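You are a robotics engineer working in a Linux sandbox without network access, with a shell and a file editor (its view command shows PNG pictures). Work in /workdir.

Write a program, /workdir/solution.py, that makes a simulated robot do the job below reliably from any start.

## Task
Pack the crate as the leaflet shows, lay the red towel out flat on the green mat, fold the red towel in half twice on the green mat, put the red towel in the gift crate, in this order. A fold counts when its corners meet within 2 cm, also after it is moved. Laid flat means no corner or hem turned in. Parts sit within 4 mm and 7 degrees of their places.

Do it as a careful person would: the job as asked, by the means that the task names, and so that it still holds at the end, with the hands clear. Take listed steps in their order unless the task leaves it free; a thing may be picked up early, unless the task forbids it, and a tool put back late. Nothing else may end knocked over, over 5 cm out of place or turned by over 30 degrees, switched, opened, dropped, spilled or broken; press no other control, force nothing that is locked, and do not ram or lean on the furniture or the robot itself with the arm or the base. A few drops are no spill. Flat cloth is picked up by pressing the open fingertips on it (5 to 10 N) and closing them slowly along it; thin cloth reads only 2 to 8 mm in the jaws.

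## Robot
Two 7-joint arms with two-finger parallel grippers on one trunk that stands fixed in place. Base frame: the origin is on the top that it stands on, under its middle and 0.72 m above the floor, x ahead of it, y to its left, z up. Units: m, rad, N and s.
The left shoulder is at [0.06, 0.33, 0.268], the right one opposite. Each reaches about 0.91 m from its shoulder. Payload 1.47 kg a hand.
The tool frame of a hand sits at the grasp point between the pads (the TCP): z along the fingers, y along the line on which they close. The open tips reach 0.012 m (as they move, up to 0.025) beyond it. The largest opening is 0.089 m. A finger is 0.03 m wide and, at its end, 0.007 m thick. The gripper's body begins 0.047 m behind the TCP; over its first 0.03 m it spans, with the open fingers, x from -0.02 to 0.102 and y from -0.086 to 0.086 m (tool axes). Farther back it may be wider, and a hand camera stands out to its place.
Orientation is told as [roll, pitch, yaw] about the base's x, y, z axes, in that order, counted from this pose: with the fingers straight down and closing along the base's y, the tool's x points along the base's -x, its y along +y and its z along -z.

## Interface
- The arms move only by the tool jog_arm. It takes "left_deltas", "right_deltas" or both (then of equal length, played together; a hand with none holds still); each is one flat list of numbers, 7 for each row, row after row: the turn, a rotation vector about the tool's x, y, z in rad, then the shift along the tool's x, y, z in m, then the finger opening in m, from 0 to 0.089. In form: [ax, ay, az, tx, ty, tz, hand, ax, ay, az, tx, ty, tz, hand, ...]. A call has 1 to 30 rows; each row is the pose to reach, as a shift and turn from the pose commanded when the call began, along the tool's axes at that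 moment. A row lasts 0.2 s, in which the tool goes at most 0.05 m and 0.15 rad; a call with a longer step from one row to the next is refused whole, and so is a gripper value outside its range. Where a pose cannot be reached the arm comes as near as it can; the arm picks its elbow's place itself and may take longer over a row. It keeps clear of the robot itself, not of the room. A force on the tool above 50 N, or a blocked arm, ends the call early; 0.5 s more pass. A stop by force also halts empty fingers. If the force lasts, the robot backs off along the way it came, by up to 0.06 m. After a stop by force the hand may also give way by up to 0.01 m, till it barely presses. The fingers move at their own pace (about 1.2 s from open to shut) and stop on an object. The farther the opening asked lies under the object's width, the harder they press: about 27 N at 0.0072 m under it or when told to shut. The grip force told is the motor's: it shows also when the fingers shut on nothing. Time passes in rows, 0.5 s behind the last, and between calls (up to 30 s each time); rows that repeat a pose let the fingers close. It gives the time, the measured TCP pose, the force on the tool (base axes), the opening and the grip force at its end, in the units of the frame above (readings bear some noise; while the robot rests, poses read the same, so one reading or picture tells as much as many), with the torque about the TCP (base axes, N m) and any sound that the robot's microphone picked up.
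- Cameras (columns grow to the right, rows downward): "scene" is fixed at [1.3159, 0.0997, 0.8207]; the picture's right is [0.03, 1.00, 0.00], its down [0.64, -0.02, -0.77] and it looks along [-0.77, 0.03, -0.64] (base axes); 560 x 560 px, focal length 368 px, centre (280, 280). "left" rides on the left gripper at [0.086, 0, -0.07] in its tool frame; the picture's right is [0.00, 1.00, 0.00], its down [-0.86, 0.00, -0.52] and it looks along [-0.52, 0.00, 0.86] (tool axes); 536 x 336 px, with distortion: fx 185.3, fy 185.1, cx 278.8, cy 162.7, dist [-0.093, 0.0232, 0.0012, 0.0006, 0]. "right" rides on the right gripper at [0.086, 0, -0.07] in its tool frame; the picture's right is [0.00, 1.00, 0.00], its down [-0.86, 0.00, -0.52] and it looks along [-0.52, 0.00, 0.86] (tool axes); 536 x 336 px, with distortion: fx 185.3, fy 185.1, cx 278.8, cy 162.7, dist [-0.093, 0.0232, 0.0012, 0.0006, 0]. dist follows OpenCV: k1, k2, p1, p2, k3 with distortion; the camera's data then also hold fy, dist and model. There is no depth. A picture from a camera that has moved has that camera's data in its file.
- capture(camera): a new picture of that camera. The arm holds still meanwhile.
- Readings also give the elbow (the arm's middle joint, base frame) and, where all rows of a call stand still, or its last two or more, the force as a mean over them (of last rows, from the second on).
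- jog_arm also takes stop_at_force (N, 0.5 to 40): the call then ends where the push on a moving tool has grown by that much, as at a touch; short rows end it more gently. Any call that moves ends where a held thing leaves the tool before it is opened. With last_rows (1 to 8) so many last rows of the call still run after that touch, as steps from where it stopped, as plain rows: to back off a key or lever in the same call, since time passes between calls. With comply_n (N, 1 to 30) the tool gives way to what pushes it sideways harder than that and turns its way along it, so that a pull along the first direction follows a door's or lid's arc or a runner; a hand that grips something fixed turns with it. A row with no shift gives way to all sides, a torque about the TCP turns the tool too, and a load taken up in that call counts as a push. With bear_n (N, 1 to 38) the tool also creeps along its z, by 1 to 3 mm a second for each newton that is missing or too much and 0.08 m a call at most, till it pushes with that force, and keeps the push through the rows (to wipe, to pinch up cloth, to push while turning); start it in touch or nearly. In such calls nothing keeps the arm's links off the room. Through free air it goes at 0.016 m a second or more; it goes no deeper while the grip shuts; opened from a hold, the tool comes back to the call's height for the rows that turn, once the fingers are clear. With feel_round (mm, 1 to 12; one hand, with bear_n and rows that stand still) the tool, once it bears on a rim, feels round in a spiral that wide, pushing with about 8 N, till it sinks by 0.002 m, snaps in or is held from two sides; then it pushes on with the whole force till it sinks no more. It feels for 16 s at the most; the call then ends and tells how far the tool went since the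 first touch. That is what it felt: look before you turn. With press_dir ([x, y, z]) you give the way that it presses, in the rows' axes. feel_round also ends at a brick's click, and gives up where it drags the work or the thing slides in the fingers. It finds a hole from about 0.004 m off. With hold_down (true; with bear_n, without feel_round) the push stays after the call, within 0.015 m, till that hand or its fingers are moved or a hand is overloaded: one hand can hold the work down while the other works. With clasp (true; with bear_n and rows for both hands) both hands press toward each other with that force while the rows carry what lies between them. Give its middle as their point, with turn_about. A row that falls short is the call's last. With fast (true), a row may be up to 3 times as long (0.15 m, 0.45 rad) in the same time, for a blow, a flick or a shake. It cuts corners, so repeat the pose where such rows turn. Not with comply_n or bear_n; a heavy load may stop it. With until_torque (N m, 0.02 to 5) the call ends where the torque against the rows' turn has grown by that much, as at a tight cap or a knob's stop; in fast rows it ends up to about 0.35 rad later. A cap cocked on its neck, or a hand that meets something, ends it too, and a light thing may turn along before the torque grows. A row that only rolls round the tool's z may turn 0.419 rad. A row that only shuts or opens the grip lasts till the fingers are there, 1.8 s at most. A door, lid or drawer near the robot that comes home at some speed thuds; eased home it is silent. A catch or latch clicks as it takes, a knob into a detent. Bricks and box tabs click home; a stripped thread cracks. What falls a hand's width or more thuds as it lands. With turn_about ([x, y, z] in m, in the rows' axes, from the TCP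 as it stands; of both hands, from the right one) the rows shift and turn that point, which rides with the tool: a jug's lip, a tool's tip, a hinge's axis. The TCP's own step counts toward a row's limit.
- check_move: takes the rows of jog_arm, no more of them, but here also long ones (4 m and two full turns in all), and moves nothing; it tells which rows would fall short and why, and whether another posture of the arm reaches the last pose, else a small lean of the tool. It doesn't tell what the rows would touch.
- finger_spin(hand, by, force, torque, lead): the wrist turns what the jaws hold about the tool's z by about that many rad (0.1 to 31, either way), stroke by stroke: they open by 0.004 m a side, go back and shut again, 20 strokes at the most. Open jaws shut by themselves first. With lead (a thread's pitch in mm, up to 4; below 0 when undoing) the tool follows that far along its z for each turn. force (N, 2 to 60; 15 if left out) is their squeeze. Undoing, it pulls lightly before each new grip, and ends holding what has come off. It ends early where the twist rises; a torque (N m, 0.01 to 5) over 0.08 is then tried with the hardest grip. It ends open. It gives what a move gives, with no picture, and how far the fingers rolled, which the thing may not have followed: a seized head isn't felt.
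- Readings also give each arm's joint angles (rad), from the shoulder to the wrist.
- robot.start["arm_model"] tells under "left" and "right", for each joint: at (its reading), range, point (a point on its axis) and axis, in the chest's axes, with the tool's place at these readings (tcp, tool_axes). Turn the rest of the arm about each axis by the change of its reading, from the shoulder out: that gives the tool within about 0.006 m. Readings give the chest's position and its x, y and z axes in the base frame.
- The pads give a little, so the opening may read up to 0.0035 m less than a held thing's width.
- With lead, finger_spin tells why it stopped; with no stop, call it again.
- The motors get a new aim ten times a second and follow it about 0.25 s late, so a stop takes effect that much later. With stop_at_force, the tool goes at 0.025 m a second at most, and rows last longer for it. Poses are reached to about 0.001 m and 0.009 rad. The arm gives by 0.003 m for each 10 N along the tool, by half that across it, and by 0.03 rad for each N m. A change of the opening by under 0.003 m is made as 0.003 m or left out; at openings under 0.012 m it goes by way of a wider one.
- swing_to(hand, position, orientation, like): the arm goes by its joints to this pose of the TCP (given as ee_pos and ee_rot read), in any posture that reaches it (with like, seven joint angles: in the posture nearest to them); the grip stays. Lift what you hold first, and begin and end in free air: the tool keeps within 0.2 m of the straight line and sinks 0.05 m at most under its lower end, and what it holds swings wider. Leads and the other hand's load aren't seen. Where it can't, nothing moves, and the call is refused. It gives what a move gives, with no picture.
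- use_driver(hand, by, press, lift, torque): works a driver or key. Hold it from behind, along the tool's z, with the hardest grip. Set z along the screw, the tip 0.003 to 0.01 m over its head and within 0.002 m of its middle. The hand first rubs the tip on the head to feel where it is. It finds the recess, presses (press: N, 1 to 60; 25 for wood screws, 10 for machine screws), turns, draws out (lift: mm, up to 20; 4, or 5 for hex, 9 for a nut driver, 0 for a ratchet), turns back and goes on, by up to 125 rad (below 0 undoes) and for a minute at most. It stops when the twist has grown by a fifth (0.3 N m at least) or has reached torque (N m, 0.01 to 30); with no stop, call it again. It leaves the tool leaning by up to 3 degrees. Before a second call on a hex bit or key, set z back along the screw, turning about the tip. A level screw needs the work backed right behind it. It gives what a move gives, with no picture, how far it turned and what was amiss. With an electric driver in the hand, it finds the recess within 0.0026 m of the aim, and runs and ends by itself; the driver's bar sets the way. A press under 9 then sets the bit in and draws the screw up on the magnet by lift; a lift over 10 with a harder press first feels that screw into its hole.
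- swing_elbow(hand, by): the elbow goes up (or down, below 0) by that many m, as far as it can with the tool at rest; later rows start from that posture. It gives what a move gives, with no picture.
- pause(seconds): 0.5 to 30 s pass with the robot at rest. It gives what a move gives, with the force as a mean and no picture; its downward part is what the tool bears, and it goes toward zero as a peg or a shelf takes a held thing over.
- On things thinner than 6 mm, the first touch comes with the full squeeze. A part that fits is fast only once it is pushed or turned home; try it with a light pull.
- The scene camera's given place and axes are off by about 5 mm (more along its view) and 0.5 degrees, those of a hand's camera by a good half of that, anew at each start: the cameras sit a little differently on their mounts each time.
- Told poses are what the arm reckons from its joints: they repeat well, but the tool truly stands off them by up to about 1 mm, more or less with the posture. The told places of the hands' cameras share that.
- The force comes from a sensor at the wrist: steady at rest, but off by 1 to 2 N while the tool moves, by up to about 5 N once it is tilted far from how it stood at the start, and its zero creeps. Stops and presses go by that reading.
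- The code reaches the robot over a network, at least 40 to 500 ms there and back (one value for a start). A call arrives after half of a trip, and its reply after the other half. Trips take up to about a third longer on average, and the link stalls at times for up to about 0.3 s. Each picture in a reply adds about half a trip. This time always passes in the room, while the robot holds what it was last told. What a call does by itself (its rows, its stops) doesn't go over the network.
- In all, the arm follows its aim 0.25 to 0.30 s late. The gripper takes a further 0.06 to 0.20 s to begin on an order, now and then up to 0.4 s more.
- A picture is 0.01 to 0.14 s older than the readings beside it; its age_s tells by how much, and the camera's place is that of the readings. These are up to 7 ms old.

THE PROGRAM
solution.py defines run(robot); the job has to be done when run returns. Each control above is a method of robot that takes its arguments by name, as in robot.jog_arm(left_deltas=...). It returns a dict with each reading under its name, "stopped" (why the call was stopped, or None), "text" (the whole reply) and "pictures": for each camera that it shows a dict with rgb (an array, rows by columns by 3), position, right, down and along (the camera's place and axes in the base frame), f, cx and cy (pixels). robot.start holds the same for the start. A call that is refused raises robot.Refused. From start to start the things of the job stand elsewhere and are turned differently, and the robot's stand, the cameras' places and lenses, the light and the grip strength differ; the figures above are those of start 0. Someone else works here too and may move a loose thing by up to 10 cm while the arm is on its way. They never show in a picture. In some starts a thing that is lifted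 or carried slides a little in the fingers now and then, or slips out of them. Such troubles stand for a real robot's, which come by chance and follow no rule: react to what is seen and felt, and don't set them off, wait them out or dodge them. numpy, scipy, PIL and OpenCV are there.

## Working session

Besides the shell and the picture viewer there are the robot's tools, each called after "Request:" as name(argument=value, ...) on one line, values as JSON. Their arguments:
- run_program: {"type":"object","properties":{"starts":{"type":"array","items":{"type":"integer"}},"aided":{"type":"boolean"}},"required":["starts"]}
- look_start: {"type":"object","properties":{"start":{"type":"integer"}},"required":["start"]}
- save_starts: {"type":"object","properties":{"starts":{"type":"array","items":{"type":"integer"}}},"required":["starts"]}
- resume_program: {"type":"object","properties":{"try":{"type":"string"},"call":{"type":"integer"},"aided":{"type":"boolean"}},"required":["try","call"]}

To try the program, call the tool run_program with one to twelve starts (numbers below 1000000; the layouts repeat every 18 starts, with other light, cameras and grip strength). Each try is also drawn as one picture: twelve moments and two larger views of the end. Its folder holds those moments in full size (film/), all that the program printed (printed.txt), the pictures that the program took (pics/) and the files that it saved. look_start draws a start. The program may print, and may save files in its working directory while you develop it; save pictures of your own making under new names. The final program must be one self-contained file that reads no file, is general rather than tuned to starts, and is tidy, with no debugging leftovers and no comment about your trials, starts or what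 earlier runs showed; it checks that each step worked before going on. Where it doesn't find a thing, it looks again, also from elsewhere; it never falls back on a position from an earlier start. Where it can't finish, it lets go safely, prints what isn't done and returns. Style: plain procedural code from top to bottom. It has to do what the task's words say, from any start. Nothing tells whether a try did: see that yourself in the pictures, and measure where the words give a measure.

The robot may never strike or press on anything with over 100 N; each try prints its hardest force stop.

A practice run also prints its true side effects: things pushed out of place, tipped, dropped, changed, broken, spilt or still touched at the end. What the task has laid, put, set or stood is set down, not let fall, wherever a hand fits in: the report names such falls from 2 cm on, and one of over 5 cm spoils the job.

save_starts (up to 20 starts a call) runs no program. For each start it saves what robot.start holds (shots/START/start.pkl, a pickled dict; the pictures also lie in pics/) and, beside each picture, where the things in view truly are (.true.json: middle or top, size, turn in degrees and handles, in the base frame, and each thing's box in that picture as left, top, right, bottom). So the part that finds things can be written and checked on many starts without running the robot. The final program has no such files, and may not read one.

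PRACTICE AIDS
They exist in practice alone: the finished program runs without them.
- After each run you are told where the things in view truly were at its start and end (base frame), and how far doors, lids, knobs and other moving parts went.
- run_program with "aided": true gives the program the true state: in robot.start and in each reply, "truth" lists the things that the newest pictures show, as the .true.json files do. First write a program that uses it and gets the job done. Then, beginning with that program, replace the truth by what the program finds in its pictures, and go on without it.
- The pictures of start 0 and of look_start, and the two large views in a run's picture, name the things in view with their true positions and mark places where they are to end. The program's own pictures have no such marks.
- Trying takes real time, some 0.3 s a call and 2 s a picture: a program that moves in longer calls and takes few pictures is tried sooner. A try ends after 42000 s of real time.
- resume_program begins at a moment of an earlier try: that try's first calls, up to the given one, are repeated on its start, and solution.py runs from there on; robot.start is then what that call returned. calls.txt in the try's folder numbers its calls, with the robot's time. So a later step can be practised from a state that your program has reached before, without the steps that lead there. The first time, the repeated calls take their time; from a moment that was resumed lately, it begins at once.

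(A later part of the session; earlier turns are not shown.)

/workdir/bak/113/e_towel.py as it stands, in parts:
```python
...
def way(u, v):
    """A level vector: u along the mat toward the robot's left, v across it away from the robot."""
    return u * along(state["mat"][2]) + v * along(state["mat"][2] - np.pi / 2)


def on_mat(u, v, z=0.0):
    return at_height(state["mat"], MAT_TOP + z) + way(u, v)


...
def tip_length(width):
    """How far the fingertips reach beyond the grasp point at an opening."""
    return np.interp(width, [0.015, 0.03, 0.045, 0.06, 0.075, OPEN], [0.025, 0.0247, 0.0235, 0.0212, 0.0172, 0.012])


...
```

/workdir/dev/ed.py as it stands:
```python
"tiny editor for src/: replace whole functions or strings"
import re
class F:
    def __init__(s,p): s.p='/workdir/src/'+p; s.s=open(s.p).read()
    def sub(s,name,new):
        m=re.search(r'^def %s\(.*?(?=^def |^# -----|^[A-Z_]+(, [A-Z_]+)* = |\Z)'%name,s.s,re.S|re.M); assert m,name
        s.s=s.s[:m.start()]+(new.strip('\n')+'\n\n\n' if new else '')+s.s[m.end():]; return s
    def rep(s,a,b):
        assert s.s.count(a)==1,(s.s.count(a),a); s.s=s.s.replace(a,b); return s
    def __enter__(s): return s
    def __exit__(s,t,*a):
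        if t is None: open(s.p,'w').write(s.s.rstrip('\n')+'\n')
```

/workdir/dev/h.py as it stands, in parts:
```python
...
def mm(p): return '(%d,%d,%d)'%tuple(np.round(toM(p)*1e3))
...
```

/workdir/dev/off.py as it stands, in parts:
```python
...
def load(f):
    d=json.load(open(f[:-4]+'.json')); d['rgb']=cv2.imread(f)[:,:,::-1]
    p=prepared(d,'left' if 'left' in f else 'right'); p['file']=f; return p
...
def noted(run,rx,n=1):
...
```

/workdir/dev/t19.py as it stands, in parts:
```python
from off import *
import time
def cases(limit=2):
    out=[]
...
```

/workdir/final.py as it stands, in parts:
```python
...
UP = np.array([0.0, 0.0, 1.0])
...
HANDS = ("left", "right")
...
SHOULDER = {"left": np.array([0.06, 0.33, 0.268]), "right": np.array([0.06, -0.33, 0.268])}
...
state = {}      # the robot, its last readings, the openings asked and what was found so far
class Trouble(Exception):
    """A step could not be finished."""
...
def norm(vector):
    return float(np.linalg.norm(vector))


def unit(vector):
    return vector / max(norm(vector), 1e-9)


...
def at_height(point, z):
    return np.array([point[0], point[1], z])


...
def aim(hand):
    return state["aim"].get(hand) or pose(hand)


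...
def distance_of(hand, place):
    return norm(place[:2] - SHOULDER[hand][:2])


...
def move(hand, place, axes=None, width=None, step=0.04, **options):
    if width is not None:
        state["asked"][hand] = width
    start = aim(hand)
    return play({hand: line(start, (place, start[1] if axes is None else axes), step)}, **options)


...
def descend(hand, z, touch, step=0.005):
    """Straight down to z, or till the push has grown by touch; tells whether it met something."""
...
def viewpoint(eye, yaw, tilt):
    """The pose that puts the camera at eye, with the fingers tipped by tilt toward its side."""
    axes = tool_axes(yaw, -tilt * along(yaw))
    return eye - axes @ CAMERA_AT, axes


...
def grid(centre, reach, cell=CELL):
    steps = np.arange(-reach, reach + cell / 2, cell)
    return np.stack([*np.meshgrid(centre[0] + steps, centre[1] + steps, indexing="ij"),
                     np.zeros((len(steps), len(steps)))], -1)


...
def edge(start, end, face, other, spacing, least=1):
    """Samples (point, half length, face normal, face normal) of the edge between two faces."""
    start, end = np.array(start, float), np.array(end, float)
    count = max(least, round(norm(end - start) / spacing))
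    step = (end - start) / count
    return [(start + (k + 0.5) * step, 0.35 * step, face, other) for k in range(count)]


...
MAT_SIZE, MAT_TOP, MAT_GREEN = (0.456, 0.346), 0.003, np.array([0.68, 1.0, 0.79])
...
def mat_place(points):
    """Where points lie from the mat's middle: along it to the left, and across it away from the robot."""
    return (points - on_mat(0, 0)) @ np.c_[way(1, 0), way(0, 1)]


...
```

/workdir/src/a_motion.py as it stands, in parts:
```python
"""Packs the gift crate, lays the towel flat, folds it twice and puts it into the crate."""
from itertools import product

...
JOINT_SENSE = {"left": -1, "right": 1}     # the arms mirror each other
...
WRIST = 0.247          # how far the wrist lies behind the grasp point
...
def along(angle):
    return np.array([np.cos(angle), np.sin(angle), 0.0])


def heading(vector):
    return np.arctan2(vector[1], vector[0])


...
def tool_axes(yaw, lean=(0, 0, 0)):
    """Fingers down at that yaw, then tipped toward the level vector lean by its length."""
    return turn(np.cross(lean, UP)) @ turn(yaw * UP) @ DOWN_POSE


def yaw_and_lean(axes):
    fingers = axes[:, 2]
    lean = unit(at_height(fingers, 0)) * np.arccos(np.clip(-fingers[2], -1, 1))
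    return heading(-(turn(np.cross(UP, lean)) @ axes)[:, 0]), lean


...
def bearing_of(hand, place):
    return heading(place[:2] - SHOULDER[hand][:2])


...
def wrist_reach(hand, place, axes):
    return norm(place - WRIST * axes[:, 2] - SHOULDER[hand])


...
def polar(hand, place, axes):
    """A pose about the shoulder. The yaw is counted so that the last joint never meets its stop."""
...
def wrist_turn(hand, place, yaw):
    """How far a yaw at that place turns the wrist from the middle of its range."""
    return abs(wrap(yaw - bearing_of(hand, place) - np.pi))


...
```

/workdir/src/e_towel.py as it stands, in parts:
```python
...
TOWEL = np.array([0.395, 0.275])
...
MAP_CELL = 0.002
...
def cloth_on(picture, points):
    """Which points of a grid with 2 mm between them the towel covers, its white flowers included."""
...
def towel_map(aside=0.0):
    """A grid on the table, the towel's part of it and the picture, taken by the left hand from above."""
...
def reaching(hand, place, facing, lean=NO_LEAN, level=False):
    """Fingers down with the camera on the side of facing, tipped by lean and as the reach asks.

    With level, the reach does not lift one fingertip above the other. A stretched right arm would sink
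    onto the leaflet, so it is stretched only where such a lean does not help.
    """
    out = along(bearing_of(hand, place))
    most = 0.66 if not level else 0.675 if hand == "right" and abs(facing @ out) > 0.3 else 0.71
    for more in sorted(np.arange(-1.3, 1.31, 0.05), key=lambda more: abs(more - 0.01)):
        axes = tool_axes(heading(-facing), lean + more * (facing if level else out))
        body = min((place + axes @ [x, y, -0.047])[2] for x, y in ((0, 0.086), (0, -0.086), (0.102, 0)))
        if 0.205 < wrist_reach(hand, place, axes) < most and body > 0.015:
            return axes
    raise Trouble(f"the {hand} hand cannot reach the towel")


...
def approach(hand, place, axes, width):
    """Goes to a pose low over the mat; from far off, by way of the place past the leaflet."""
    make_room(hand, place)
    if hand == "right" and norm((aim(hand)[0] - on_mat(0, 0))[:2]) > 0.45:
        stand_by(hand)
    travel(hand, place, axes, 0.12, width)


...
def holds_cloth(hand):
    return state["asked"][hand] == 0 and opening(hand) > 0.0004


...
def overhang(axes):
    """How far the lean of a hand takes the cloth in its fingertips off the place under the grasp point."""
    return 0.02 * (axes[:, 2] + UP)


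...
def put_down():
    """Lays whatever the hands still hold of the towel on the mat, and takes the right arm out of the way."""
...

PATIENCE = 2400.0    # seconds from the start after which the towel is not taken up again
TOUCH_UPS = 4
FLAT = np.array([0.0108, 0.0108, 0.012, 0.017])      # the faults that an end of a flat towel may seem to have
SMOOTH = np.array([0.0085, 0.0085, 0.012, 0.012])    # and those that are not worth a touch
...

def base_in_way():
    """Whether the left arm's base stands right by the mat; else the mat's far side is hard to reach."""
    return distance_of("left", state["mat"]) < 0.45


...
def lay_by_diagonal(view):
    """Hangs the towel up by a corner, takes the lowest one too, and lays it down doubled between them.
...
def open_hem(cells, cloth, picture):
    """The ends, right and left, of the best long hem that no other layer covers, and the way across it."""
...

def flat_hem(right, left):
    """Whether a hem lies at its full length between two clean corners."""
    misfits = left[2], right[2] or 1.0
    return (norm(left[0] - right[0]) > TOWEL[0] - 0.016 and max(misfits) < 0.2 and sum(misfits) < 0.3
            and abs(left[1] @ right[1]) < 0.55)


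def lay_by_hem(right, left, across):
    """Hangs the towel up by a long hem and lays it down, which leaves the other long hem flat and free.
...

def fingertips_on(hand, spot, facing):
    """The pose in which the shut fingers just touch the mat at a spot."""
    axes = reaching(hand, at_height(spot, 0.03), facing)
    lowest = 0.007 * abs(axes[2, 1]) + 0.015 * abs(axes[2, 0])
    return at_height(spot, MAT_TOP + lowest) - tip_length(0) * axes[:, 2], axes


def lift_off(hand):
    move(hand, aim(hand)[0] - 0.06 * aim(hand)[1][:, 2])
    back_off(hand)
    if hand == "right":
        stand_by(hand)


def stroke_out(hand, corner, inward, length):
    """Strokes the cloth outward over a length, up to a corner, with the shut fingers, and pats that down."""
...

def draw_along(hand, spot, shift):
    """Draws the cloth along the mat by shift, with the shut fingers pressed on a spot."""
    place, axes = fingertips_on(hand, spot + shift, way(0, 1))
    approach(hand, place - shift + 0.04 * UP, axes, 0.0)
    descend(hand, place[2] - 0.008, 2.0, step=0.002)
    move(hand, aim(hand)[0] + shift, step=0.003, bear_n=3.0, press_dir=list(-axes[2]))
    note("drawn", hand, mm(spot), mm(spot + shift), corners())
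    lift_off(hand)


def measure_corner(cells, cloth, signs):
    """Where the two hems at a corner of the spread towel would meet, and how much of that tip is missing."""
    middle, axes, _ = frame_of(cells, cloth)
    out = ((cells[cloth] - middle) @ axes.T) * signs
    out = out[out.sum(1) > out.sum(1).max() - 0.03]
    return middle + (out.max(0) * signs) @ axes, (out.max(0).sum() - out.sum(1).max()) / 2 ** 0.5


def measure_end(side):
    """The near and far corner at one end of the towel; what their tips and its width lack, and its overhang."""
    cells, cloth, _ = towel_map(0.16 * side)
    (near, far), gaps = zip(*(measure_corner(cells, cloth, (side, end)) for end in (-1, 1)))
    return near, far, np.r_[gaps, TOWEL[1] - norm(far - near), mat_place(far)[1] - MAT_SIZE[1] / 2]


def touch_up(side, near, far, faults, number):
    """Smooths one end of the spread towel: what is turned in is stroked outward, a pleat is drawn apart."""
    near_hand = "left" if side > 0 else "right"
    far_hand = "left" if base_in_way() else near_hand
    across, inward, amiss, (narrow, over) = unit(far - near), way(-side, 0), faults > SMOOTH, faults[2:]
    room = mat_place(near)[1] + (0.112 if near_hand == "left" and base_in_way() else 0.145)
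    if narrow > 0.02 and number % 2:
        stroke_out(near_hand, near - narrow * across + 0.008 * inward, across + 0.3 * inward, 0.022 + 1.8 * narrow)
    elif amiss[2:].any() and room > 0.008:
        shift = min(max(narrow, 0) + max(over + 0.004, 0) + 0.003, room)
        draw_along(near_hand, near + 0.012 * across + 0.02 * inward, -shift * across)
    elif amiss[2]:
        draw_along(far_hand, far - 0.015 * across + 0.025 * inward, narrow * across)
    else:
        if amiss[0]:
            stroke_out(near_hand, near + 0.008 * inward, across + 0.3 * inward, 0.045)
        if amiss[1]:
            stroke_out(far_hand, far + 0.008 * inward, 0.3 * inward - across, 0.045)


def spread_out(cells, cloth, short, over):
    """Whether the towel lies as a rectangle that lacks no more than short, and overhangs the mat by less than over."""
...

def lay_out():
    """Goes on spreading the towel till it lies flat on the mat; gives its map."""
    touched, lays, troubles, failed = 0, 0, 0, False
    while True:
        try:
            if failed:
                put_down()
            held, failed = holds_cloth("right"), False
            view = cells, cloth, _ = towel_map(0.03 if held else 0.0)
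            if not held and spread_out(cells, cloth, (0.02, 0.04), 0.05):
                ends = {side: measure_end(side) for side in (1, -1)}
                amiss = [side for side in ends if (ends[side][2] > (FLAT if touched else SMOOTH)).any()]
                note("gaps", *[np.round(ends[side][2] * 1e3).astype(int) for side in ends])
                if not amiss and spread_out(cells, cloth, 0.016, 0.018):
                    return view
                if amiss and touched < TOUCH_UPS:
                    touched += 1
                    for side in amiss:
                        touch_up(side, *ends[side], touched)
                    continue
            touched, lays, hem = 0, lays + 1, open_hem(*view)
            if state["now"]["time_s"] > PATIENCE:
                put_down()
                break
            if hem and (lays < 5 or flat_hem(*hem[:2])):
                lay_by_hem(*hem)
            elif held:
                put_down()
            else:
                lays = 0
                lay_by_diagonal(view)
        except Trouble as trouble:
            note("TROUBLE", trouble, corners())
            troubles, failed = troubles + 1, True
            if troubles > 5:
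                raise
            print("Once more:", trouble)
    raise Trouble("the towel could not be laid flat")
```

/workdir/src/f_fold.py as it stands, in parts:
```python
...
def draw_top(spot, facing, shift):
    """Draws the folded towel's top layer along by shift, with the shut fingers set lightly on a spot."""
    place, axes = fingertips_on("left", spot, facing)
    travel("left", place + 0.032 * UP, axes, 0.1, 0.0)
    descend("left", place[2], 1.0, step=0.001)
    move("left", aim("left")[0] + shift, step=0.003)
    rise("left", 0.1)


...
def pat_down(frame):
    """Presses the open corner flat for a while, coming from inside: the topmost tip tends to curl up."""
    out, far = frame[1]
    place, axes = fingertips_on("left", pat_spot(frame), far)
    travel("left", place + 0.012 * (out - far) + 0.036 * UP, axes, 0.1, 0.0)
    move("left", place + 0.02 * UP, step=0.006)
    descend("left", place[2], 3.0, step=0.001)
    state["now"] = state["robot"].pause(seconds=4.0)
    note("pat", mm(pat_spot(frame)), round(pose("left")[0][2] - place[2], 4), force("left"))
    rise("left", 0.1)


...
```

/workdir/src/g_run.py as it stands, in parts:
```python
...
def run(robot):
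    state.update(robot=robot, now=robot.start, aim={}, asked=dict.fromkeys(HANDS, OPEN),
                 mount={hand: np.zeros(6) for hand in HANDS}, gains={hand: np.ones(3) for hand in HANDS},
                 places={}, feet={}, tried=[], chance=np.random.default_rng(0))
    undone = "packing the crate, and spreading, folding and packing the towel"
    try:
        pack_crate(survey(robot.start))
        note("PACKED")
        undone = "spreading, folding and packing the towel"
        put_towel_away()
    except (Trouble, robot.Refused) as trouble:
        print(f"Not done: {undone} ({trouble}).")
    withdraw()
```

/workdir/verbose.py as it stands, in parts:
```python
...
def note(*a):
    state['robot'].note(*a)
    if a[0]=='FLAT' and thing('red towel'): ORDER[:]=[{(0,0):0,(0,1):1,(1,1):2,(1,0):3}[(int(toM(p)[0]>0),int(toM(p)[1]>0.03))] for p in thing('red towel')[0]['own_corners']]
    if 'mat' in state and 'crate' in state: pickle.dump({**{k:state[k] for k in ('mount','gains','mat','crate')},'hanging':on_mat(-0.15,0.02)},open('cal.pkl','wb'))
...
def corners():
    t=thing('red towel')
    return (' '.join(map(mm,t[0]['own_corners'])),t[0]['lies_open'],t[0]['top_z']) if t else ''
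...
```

```bash
cd /workdir && cat > /tmp/ed29.py <<'EOF'
import sys; sys.path.insert(0,'dev')
from ed import F
with F('e_towel.py') as f:
    f.rep('''    most = 0.66 if not level else 0.675 if hand == "right" and abs(facing @ out) > 0.3 else 0.71
    for more in sorted(np.arange(-1.3, 1.31, 0.05), key=lambda more: abs(more - 0.01)):
''','''    reaches = [0.66] if not level else [0.675, 0.71] if hand == "right" and abs(facing @ out) > 0.3 else [0.71]
    for most, more in product(reaches, sorted(np.arange(-1.3, 1.31, 0.05), key=lambda more: abs(more - 0.01))):
''')
    f.rep('FLAT = np.array([0.0108, 0.0108, 0.012, 0.017]) ','FLAT = np.array([0.0098, 0.0098, 0.012, 0.017]) ')
    f.sub('flat_hem','''
def flat_hem(right, left):
    """Whether a hem lies at its full length between two clean corners, where the fingers can close across it."""
    hem, misfits = left[0] - right[0], (left[2], right[2] or 1.0)
    far = max(abs(np.cross(unit(hem), end[0] - SHOULDER[hand])[2]) for hand, end in zip(HANDS, (left, right)))
    return (-0.016 < norm(hem) - TOWEL[0] < 0.006 and max(misfits) < 0.2 and sum(misfits) < 0.3
            and abs(left[1] @ right[1]) < 0.55 and far < 0.715)
''')
    f.sub('fingertips_on','''
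def fingertips_on(hand, spot, facing):
    """The pose in which the shut fingers just touch the mat at a spot; leaning ones do so with their lower edge."""
    axes = reaching(hand, at_height(spot, 0.03), facing)
    spot = spot + 0.011 * np.clip(axes[2, 0] / 0.2, -1, 1) * axes[:, 0]
    lowest = 0.007 * abs(axes[2, 1]) + 0.015 * abs(axes[2, 0])
    return at_height(spot, MAT_TOP + lowest) - tip_length(0) * axes[:, 2], axes
''')
    f.sub('draw_along','''
def draw_along(hand, spot, shift, slanting=False):
    """Draws the cloth along the mat by shift, with the shut fingers pressed on a spot.

    With slanting they come down against that way, which opens a tip that curls under.
    """
    place, axes = fingertips_on(hand, spot + shift, way(0, 1))
    start = place + 0.6 * shift if slanting else place - shift
    approach(hand, start + 0.04 * UP, axes, 0.0)
    if slanting:
        move(hand, start + 0.016 * UP, step=0.01)
        move(hand, place - shift + 0.006 * UP, step=0.004)
    descend(hand, place[2] - 0.008, 2.0, step=0.0015)
    move(hand, aim(hand)[0] + shift, step=0.003, bear_n=3.0, press_dir=list(-axes[2]))
    note("drawn", hand, mm(spot), mm(spot + shift), slanting, corners())
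    lift_off(hand)
''')
    f.sub('measure_end','''
def measure_end(side):
    """The near and far corner at one end of the towel; what their tips and its width lack, and its overhang."""
    cells, cloth, _ = towel_map(0.16 * side)
    (near, far), gaps = zip(*(measure_corner(cells, cloth, (side, end)) for end in (-1, 1)))
    return np.array([near, far]), np.r_[gaps, TOWEL[1] - norm(far - near), mat_place(far)[1] - MAT_SIZE[1] / 2]
''')
    f.sub('touch_up','''
def hand_for(side, end):
    return "left" if side > 0 or (end > 0 and base_in_way()) else "right"


def widen(side, near, far, narrow, over, turned_in):
    """Brings an end of the towel to its width and onto the mat: a hem is stroked out, a pleat is drawn apart."""
    hand, across, inward = hand_for(side, -1), unit(far - near), way(-side, 0)
    room = mat_place(near)[1] + (0.11 if hand == "left" and base_in_way() else 0.145)
    if turned_in and narrow > 0.02:
        stroke_out(hand, near - narrow * across + 0.008 * inward, across + 0.3 * inward, 0.025 + 1.8 * narrow)
    elif room > 0.008:
        shift = min(max(narrow, 0) + max(over + 0.004, 0) + 0.003, room)
        draw_along(hand, near + 0.01 * across + 0.02 * inward, -shift * across)
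    elif narrow > 0.008:
        draw_along(hand_for(side, 1), far - 0.015 * across + 0.025 * inward, narrow * across)


def open_tip(side, end, corner, under):
    """Lays a tip flat that curls under, or up."""
    hand, inward = hand_for(side, end), unit(way(-side, -end))
    if not under:
        stroke_out(hand, corner + way(-0.008 * side, 0), way(-0.3 * side, -end), 0.045)
    elif distance_of(hand, corner) > 0.085:
        draw_along(hand, corner + 0.03 * inward, -0.015 * inward, slanting=True)


def smooth_out(view):
    """Touches up the spread towel; tells whether it then lies flat on the mat, and gives its last map.

    A tip that curls up seems to lack less from over the middle. The third time, the other remedy is tried.
    """
    for number in range(TOUCH_UPS + 1):
        if not spread_out(*view[:2], (0.02, 0.04), 0.05):
            break
        tips, faults = map(np.array, zip(measure_end(1), measure_end(-1)))
        note("gaps", *np.round(faults * 1e3).astype(int))
        amiss = faults > (FLAT if number else SMOOTH)
        if not amiss.any():
            hems = np.linalg.norm(tips[0] - tips[1], axis=1)
            return hems.min() > TOWEL[0] - 0.02 and spread_out(*view[:2], 0.016, 0.018), view
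        if number == TOUCH_UPS:
            break
        for side, corners_here, faults_here, amiss_here in zip((1, -1), tips, faults, amiss):
            if amiss_here[2:].any():
                widen(side, *corners_here, *faults_here[2:], (faults[:, 2].min() > 0.02) != (number == 2))
                continue
            for end, corner, gap, wrong in zip((-1, 1), corners_here, faults_here, amiss_here):
                if wrong:
                    under = measure_corner(*view[:2], (side, end))[1] > max(gap - 0.0035, 0.0085)
                    open_tip(side, end, corner, under != (number == 2))
        view = towel_map()
    return False, view
''')
    f.sub('lay_out','''
def lay_out():
    """Goes on spreading the towel till it lies flat on the mat; gives its map."""
    lays, troubles, failed = 0, 0, False
    while True:
        try:
            if failed:
                put_down()
            held, failed = holds_cloth("right"), False
            flat, view = (False, towel_map(0.03)) if held else smooth_out(towel_map())
            if flat:
                return view
            if state["now"]["time_s"] > PATIENCE:
                put_down()
                break
            lays, hem = lays + 1, open_hem(*view)
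            if hem and (lays < 5 or flat_hem(*hem[:2])):
                lay_by_hem(*hem)
            elif held:
                put_down()
            else:
                lays = 0
                lay_by_diagonal(view)
        except Trouble as trouble:
            note("TROUBLE", trouble, corners())
            troubles, failed = troubles + 1, True
            if troubles > 5:
                raise
            print("Once more:", trouble)
    raise Trouble("the towel could not be laid flat")
''')
with F('f_fold.py') as f:
    f.rep('''    state["now"] = state["robot"].pause(seconds=4.0)
''','')
    f.rep('Presses the open corner flat for a while, coming','Presses the open corner flat, coming')
EOF
python /tmp/ed29.py; grep -h "^# pair\|^# hem\|^# map" runs/151_start2001/log.txt | cut -c1-150; cd dev; sed -i "s/150_\*/151_*/" t41.py; python t41.py
```

```text
# map ('(-25,84,2) (58,5,1) (-90,43,48) (-167,107,1)', 0.22, 0.061)
# map ('(-25,84,2) (58,5,1) (-90,43,48) (-167,107,1)', 0.22, 0.061)
# map ('(-67,107,1) (-138,-235,28) (-190,6,1) (144,35,9)', 0.52, 0.056)
# pair (-190,7,2) (102,-2,2) 0.98 0.53
# pair (-190,7,2) (147,49,2) 0.77 0.44
# pair (-190,7,2) (113,111,2) 0.82 0.52
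# pair (-190,7,2) (131,83,2) 0.86 0.45
# hem (-190,7,2) (147,49,2) False
# map ('(103,77,1) (-176,8,1) (-139,-147,7) (171,-53,10)', 0.51, 0.045)
# pair (-106,-187,2) (180,-12,2) 0.98 0.59
# pair (-106,-187,2) (103,76,2) 0.63 0.78
# pair (-106,-187,2) (64,87,2) 0.7 0.84
# pair (-137,-156,2) (180,-12,2) 0.92 0.67
# pair (-137,-156,2) (103,76,2) 0.97 0.6
# pair (-137,-156,2) (64,87,2) 0.75 0.87
# pair (-177,8,2) (180,-12,2) 0.8 0.47
# hem (-177,8,2) (180,-12,2) False
# map ('(166,30,1) (-142,-123,1) (-17,-16,1) (219,-17,3)', 0.33, 0.046)
# pair (-70,-181,2) (161,29,2) 0.89 0.57
# pair (-139,-118,2) (161,29,2) 0.9 0.61
# map ('(166,30,1) (-142,-123,1) (-17,-16,1) (219,-17,3)', 0.33, 0.046)
# map ('(-137,-235,46) (-64,134,3) (152,142,20) (-170,4,13)', 0.5, 0.061)
# pair (-181,-2,2) (148,144,2) 0.74 0.53
# map ('(-104,-256,6) (-64,134,3) (153,141,20) (-170,4,13)', 0.56, 0.039)
# pair (-139,-168,2) (98,14,2) 0.96 0.82
# pair (-181,-7,2) (117,50,2) 0.94 0.58
# pair (-181,-7,2) (166,127,2) 0.75 0.52
# map ('(-104,-256,6) (-64,134,3) (153,141,20) (-170,4,13)', 0.56, 0.039)
# map ('(-133,-232,2) (123,52,7) (-124,165,4) (-203,-98,8)', 0.68, 0.058)
# pair (-200,-144,2) (123,53,2) 0.51 0.68
# pair (-200,-144,2) (-126,167,2) 0.82 0.45
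# pair (-200,-144,2) (-115,158,2) 0.8 0.63
# pair (-125,-220,2) (123,53,2) 1.0 0.28
# pair (-125,-220,2) (-126,167,2) 1.0 0.19
# pair (-125,-220,2) (-115,158,2) 1.0 0.34
# hem (-125,-220,2) (-126,167,2) False
# map ('(-150,-129,1) (93,39,1) (221,27,1) (-48,-84,4)', 0.35, 0.051)
# pair (-135,-181,2) (158,32,2) 0.55 0.99
# pair (-166,-125,2) (158,32,2) 1.0 0.55
# pair (-166,-125,2) (92,39,2) 0.59 0.74
# map ('(-150,-129,1) (93,39,1) (221,27,1) (-48,-84,4)', 0.35, 0.051)
# map ('(-133,-230,46) (-71,130,1) (-16,31,4) (-127,8,16)', 0.48, 0.056)
# pair (-125,-220,2) (122,-8,2) 0.7 0.59
```

View /workdir/viz/a.png

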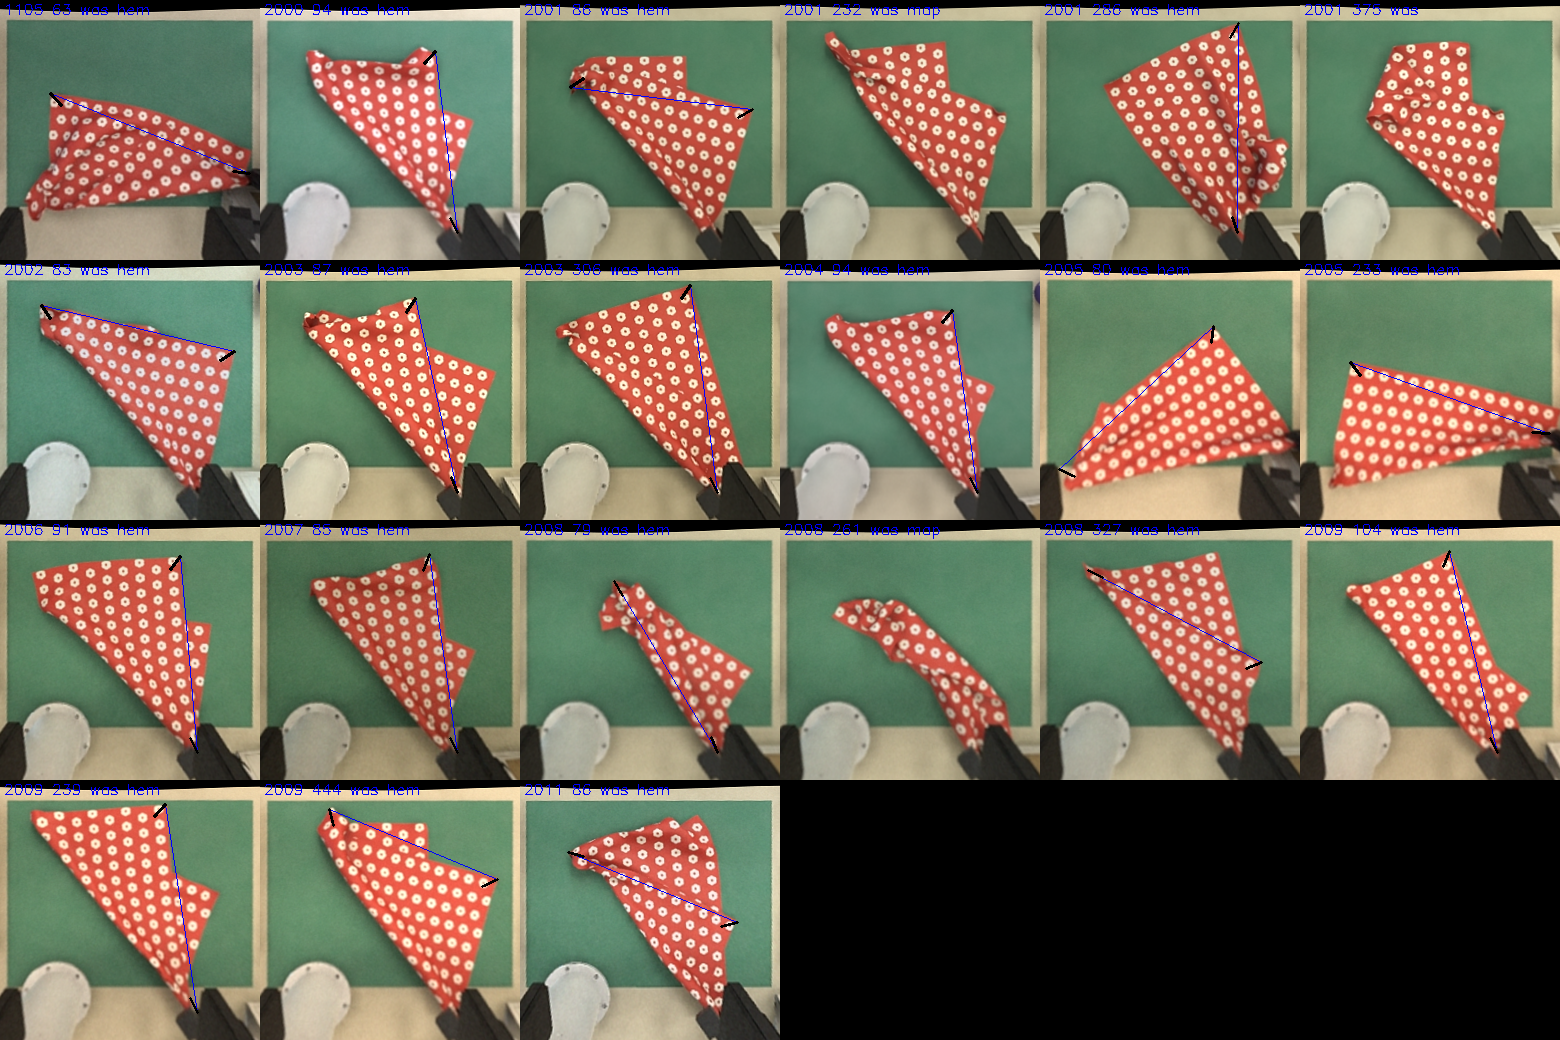

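```bash
cd /workdir && cat > /tmp/ed30.py <<'EOF'
import sys; sys.path.insert(0,'dev')
from ed import F
with F('e_towel.py') as f:
    f.rep('''    axes = reaching(hand, at_height(spot, 0.03), facing)
    spot =''','''    axes = reaching(hand, at_height(spot, 0.03) - 0.008 * along(bearing_of(hand, spot)), facing)
    spot =''')
    f.rep('PATIENCE = 2400.0    # seconds','PATIENCE = 6000.0    # seconds')
    f.rep('''state["now"]["time_s"] > PATIENCE''','''out_of_time()''')
    f.rep('''def base_in_way():''','''def out_of_time():
    return time.time() - state["began"] > PATIENCE


def base_in_way():''')
with F('g_run.py') as f:
    f.rep('''state["now"]["time_s"] > PATIENCE''','''out_of_time()''')
    f.rep('chance=np.random.default_rng(0))','chance=np.random.default_rng(0), began=time.time())')
with F('a_motion.py') as f:
    f.rep('from itertools import product','import time\nfrom itertools import product')
EOF
python /tmp/ed30.py; cd dev; cat > t42.py <<'EOF'
from off import *
G=lay_out.__globals__; G['note']=lambda *a:print(' ',*a,end='') if a[0] in('gaps','slide') else 0
class Done(Exception): pass
def stop(*a): print(' RELAY',end=''); raise Done
for run in sorted(glob.glob('/workdir/runs/15[01]_*')):
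    run=os.path.basename(run)
    for l,call,fs in noted(run,r'^# gaps',3):
        print('\n'+run[:3],run[-4:],call,end=''); it=iter(fs)
        def tm(aside=0):
            try: p=load(next(it))
            except StopIteration: raise Done
            cells=grid(on_mat(0,0.035),0.4,MAP_CELL)+(MAT_TOP+0.002)*UP; return cells,cloth_on(p,cells),p
        G.update(towel_map=tm,holds_cloth=lambda h:False,stroke_out=lambda h,c,i,l:print(' stroke',h[0],mm(c),round(l,3),end=''),draw_along=lambda h,s,d,slanting=False:print(' uncurl' if slanting else ' draw',h[0],mm(s),mm(s+d),end=''),lay_by_hem=stop,lay_by_diagonal=stop)
        state.update(began=time.time(),aim={'right':(on_mat(0,0),0)},tried=[])
        try: lay_out(); print('   flat',end='')
        except Done: pass
EOF
python t42.py | sed 's/,0)/)/g'; cat > t46.py <<'EOF'
from off import *
G=lay_out.__globals__; rng=np.random.default_rng(0)
for run in ('150_start2000','150_start2005'):
    noted(run,'xxx'); state.update(asked={h:0.089 for h in HANDS},places={},tried=[],now={'stopped':None})
    def j(h): state['now'][h+'_joint angles']=[0]*6+[JOINT_SENSE[h]*(np.pi-polar(h,*aim(h))[3])]
    S={}
    def play(paths,**o):
        for h,rows in paths.items():
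            for a,b in zip([aim(h)]+rows,rows): assert norm(a[0]-b[0])<0.05
            r=[wrist_reach(h,*x[:2]) for x in rows]; w=[wrist_turn(h,x[0]-WRIST*x[1][:,2],yaw_and_lean(x[1])[0]) for x in rows]
            tips=[x[0]+x[1]@[a,b,0.025] for x in rows for a in (-.015,.015) for b in (-.007,.007)]
            d=min([distance_of(h,t) for t in tips if t[2]<0.08] or [1])
            s=S.setdefault((name,h),[1,0,0,1]); s[:]=min(s[0],*r),max(s[1],*r),max(s[2],*w),min(s[3],d)
            state['aim'][h]=rows[-1][:2]; j(h)
    G.update(play=play,raise_elbow=lambda h:0,mend_posture=lambda h:0,holds_cloth=lambda h:False,grip_force=lambda h:0,note=lambda *a:0,corners=lambda:0,pose=aim)
    for k in range(25):
        for side in (1,-1):
            near=on_mat(side*0.195+rng.uniform(-0.03,0.015),rng.uniform(-0.125,-0.09)); far=near+way(rng.uniform(-0.03,0.01),0.275); n=rng.uniform(0.021,0.04)
            for name,f in (('stroke',lambda:widen(side,near+way(0,n),far,n,0,True)),('draw',lambda:widen(side,near+way(0,n*rng.random()),far,n,0,False)),*[(f'tip{e}{u}',lambda e=e,u=u:open_tip(side,e,near if e<0 else far,u)) for e in (-1,1) for u in (0,1)]):
                state['aim']={'left':viewpoint(on_mat(-0.1,0.035,0.36),heading(way(0,-1)),0.2),'right':(SHOULDER['right']+[0.4,0,0.07],tool_axes(np.pi))}; j('left'); j('right'); f()
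    for k,v in S.items(): print(run[-4:],k,np.round(v,3))
EOF
python t46.py
```

```text
150 2000 322  gaps [ 7  3  1 -7] [  3   2  -2 -11]   flat
150 2001 668  gaps [  2   1  15 -14] [ 3 10 -4 -5] draw l (167,-91) (166,-100) stroke l (-195,168) 0.045
150 2001 811  gaps [  5   3  13 -12] [13  4  0  9] draw l (162,-92) (162,-100) uncurl r (-194,-71) (-205,-82)
150 2001 839  gaps [  5   2  10 -14] [4 3 4 3]   flat
150 2002 489  gaps [ 4  8 -3 -9] [10  8  0 13] draw r (-191,-78) (-192,-98)
150 2002 518  gaps [  3   9  33 -26] [11 11 -1 12] draw l (167,-84) (166,-100) draw r (-189,-80) (-190,-99)
150 2002 554  gaps [  3   8  30 -23] [ 7  8 -2  1] draw l (166,-85) (165,-100)
150 2002 581  gaps [  4   8  30 -23] [ 7  6 -2 -1] draw l (167,-85) (166,-100)
150 2002 900  gaps [  4   5  20 -10] [ 5 11  4  8] draw l (173,-82) (173,-100) uncurl l (-168,160) (-179,171)
150 2002 1091  gaps [ 1 14  0 -1] [  9   2  -1 -13] uncurl l (158,151) (168,162) stroke r (-196,-116) 0.045
150 2002 1110  gaps [ 2 14  1  6] [  4   4   0 -14] uncurl l (158,158) (169,169)
150 2003 348  gaps [ 6  6 -1 17] [ 2  2 -3 -9] draw l (164,-76) (166,-100)
150 2004 461  gaps [ 4  6  3 -9] [  9   3  16 -10] draw r (-192,-86) (-192,-105)
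150 2004 680  gaps [10  2 -3 -4] [ 6 10  0  8] uncurl l (166,-87) (177,-98) uncurl l (-169,160) (-180,171)
150 2005 801  gaps [ 4  4 34 -9] [  8   4  40 -35] stroke l (182,-111) 0.086 stroke r (-193,-137) 0.096
150 2005 820  gaps [ 7  5  1 -7] [  7   3   7 -73]   flat
150 2006 345  gaps [ 13   5  22 -14] [  5   2   1 -10] draw l (156,-84) (155,-100)
150 2006 363  gaps [  1   4   5 -15] [ 4  1 -1 -9]   flat
150 2007 590  gaps [ 3 10 -1 -8] [ 12   6   1 -11] stroke l (144,165) 0.045 uncurl r (-188,-91) (-199,-102)
150 2007 621  gaps [ 2 32 61 27] [  9   5  11 -18] draw l (208,-1) (225,-94) stroke r (-145,-104) 0.045
150 2008 576  gaps [ 4  6  2 -9] [10  3  6 -6] stroke r (-198,-102) 0.045
150 2009 647  gaps [6 3 4 0] [ 2  3  4 -7]   flat
150 2010 348  gaps [  3   2  34 -24] [  4   5  31 -13] stroke l (178,-126) 0.087 stroke r (-203,-114) 0.081
150 2010 374  gaps [  5   3   3 -24] [  3   3  -2 -16]   flat
150 2011 359  gaps [ 12   3  26 -10] [  5  13  -1 -16] draw l (173,-76) (173,-100) uncurl l (-189,136) (-200,147)
150 2011 380  gaps [  5   4  26 -10] [  4  12   0 -16] draw l (171,-76) (172,-100) uncurl l (-188,136) (-199,147)
150 2011 401  gaps [  6   3  27 -11] [  4  12   0 -16] draw l (173,-76) (173,-100) uncurl l (-188,136) (-199,147)
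150 2011 606  gaps [13  1  6  1] [  6  11  -2 -10] uncurl l (171,-74) (182,-84) uncurl l (-189,142) (-200,152)
150 2011 627  gaps [8 1 5 1] [ 6 12 -1 -8] uncurl l (-189,143) (-200,154)
151 1105 137  gaps [ 5  7  0 10] [  3   3  -4 -22]   flat
151 2000 177  gaps [ 8  5  0 -8] [  4   1  -3 -25]   flat
151 2002 252  gaps [12  9  2 -7] [  4   5   2 -28] uncurl l (166,-85) (177,-96) stroke l (159,166) 0.045
151 2002 277  gaps [7 4 1 5] [  4   3   1 -29]   flat
151 2003 178  gaps [ 11   3  25 -12] [  2   2  -1 -22] draw l (169,-78) (170,-100)
151 2003 198  gaps [ 10   3  32 -23] [  3   2  -1 -21] draw l (174,-84) (174,-100)
151 2003 217  gaps [  7   2  37 -36] [  3   2  -1 -20] draw l (173,-91) (173,-100)
151 2003 237  gaps [  8   3  36 -36] [  4   3  -1 -20] draw l (173,-91) (172,-100)
151 2003 256  gaps [  6   2  36 -37] [  4   3  -1 -20] draw l (176,121) (177,157)
151 2003 386  gaps [14  3  2 10] [ 1 11  1 -2] uncurl l (174,-69) (185,-79) uncurl l (-187,149) (-197,160)
151 2003 411  gaps [14  2  1 11] [ 3 15  1 10] uncurl l (170,-69) (181,-80) uncurl l (-191,162) (-202,173)
151 2003 434  gaps [12  4 -1 11] [ 4 20 -8 19] uncurl l (169,-71) (179,-81) draw r (-188,-81) (-188,-107)
151 2003 461  gaps [14  1 -2 12] [ 4 13 -2  0] draw l (170,-82) (171,-100) uncurl l (-193,152) (-204,162)
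151 2003 483  gaps [12  3  1  4] [ 3  8 11 17] uncurl l (148,-75) (158,-86) draw r (-209,-63) (-211,-99)
151 2004 264  gaps [ 5  3 20 -9] [  4   2  -2 -20] draw l (171,-81) (172,-100)
151 2004 283  gaps [ 5  5  5 -8] [  4   1  -2 -20]   flat
151 2006 182  gaps [  3   2  34 -16] [  1   5  32 -22] stroke l (187,-118) 0.086 stroke r (-197,-124) 0.082
151 2006 210  gaps [  5   5   3 -16] [  3   5  -1 -22]   flat
151 2007 209  gaps [ 4 12 18  0] [  3   3  -1 -26] draw l (172,-70) (176,-95)
151 2007 228  gaps [ 5 10  5  1] [  8   3  -2 -25] uncurl l (131,152) (142,163)
151 2009 319  gaps [  3   3  13 -19] [ 11   3   1 -23] draw l (149,139) (149,152) uncurl r (-181,-102) (-192,-113)
151 2009 343  gaps [  5   6   7 -15] [ 14   3  -2 -38] uncurl r (-183,-120) (-193,-130)
151 2009 362  gaps [  8   3   4 -16] [ 14   4  -3 -56] uncurl r (-184,-138) (-195,-149)
151 2009 383  gaps [  8   4   5 -18] [ 15   4  -4 -76] uncurl r (-185,-158) (-195,-168)
151 2009 402  gaps [  9   2   1 -21] [ 13   6  -4 -98] uncurl l (161,-95) (172,-106) stroke r (-198,-199) 0.045
151 2011 184  gaps [ 3  4 -4 -7] [  5   2   5 -29]   flat2000 ('stroke', 'left') [0.221 0.56  1.153 0.073]
2000 ('draw', 'left') [0.218 0.56  1.153 0.068]
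2000 ('tip-10', 'left') [0.222 0.56  1.153 0.074]
2000 ('tip-11', 'left') [0.211 0.56  1.153 0.065]
2000 ('tip10', 'left') [0.285 0.515 1.095 0.261]
2000 ('tip11', 'left') [0.321 0.528 1.093 0.306]
2000 ('stroke', 'right') [0.519 0.701 0.289 0.541]
2000 ('draw', 'right') [0.519 0.626 0.304 0.526]
2000 ('tip-10', 'right') [0.519 0.658 0.284 0.541]
2000 ('tip-11', 'right') [0.519 0.614 0.295 0.536]
2005 ('stroke', 'left') [0.494 0.686 0.626 0.479]
2005 ('draw', 'left') [0.477 0.686 0.626 0.461]
2005 ('tip-10', 'left') [0.495 0.686 0.626 0.479]
2005 ('tip-11', 'left') [0.491 0.686 0.626 0.474]
2005 ('tip10', 'left') [0.56  0.686 0.626 0.696]
2005 ('tip11', 'left') [0.56  0.686 0.626 0.725]
2005 ('stroke', 'right') [0.515 0.673 0.411 0.508]
2005 ('draw', 'right') [0.503 0.608 0.439 0.487]
2005 ('tip-10', 'right') [0.512 0.626 0.411 0.508]
2005 ('tip-11', 'right') [0.503 0.593 0.419 0.503]
2005 ('tip10', 'right') [0.511 0.656 0.333 0.715]
2005 ('tip11', 'right') [0.515 0.671 0.299 0.738]
```

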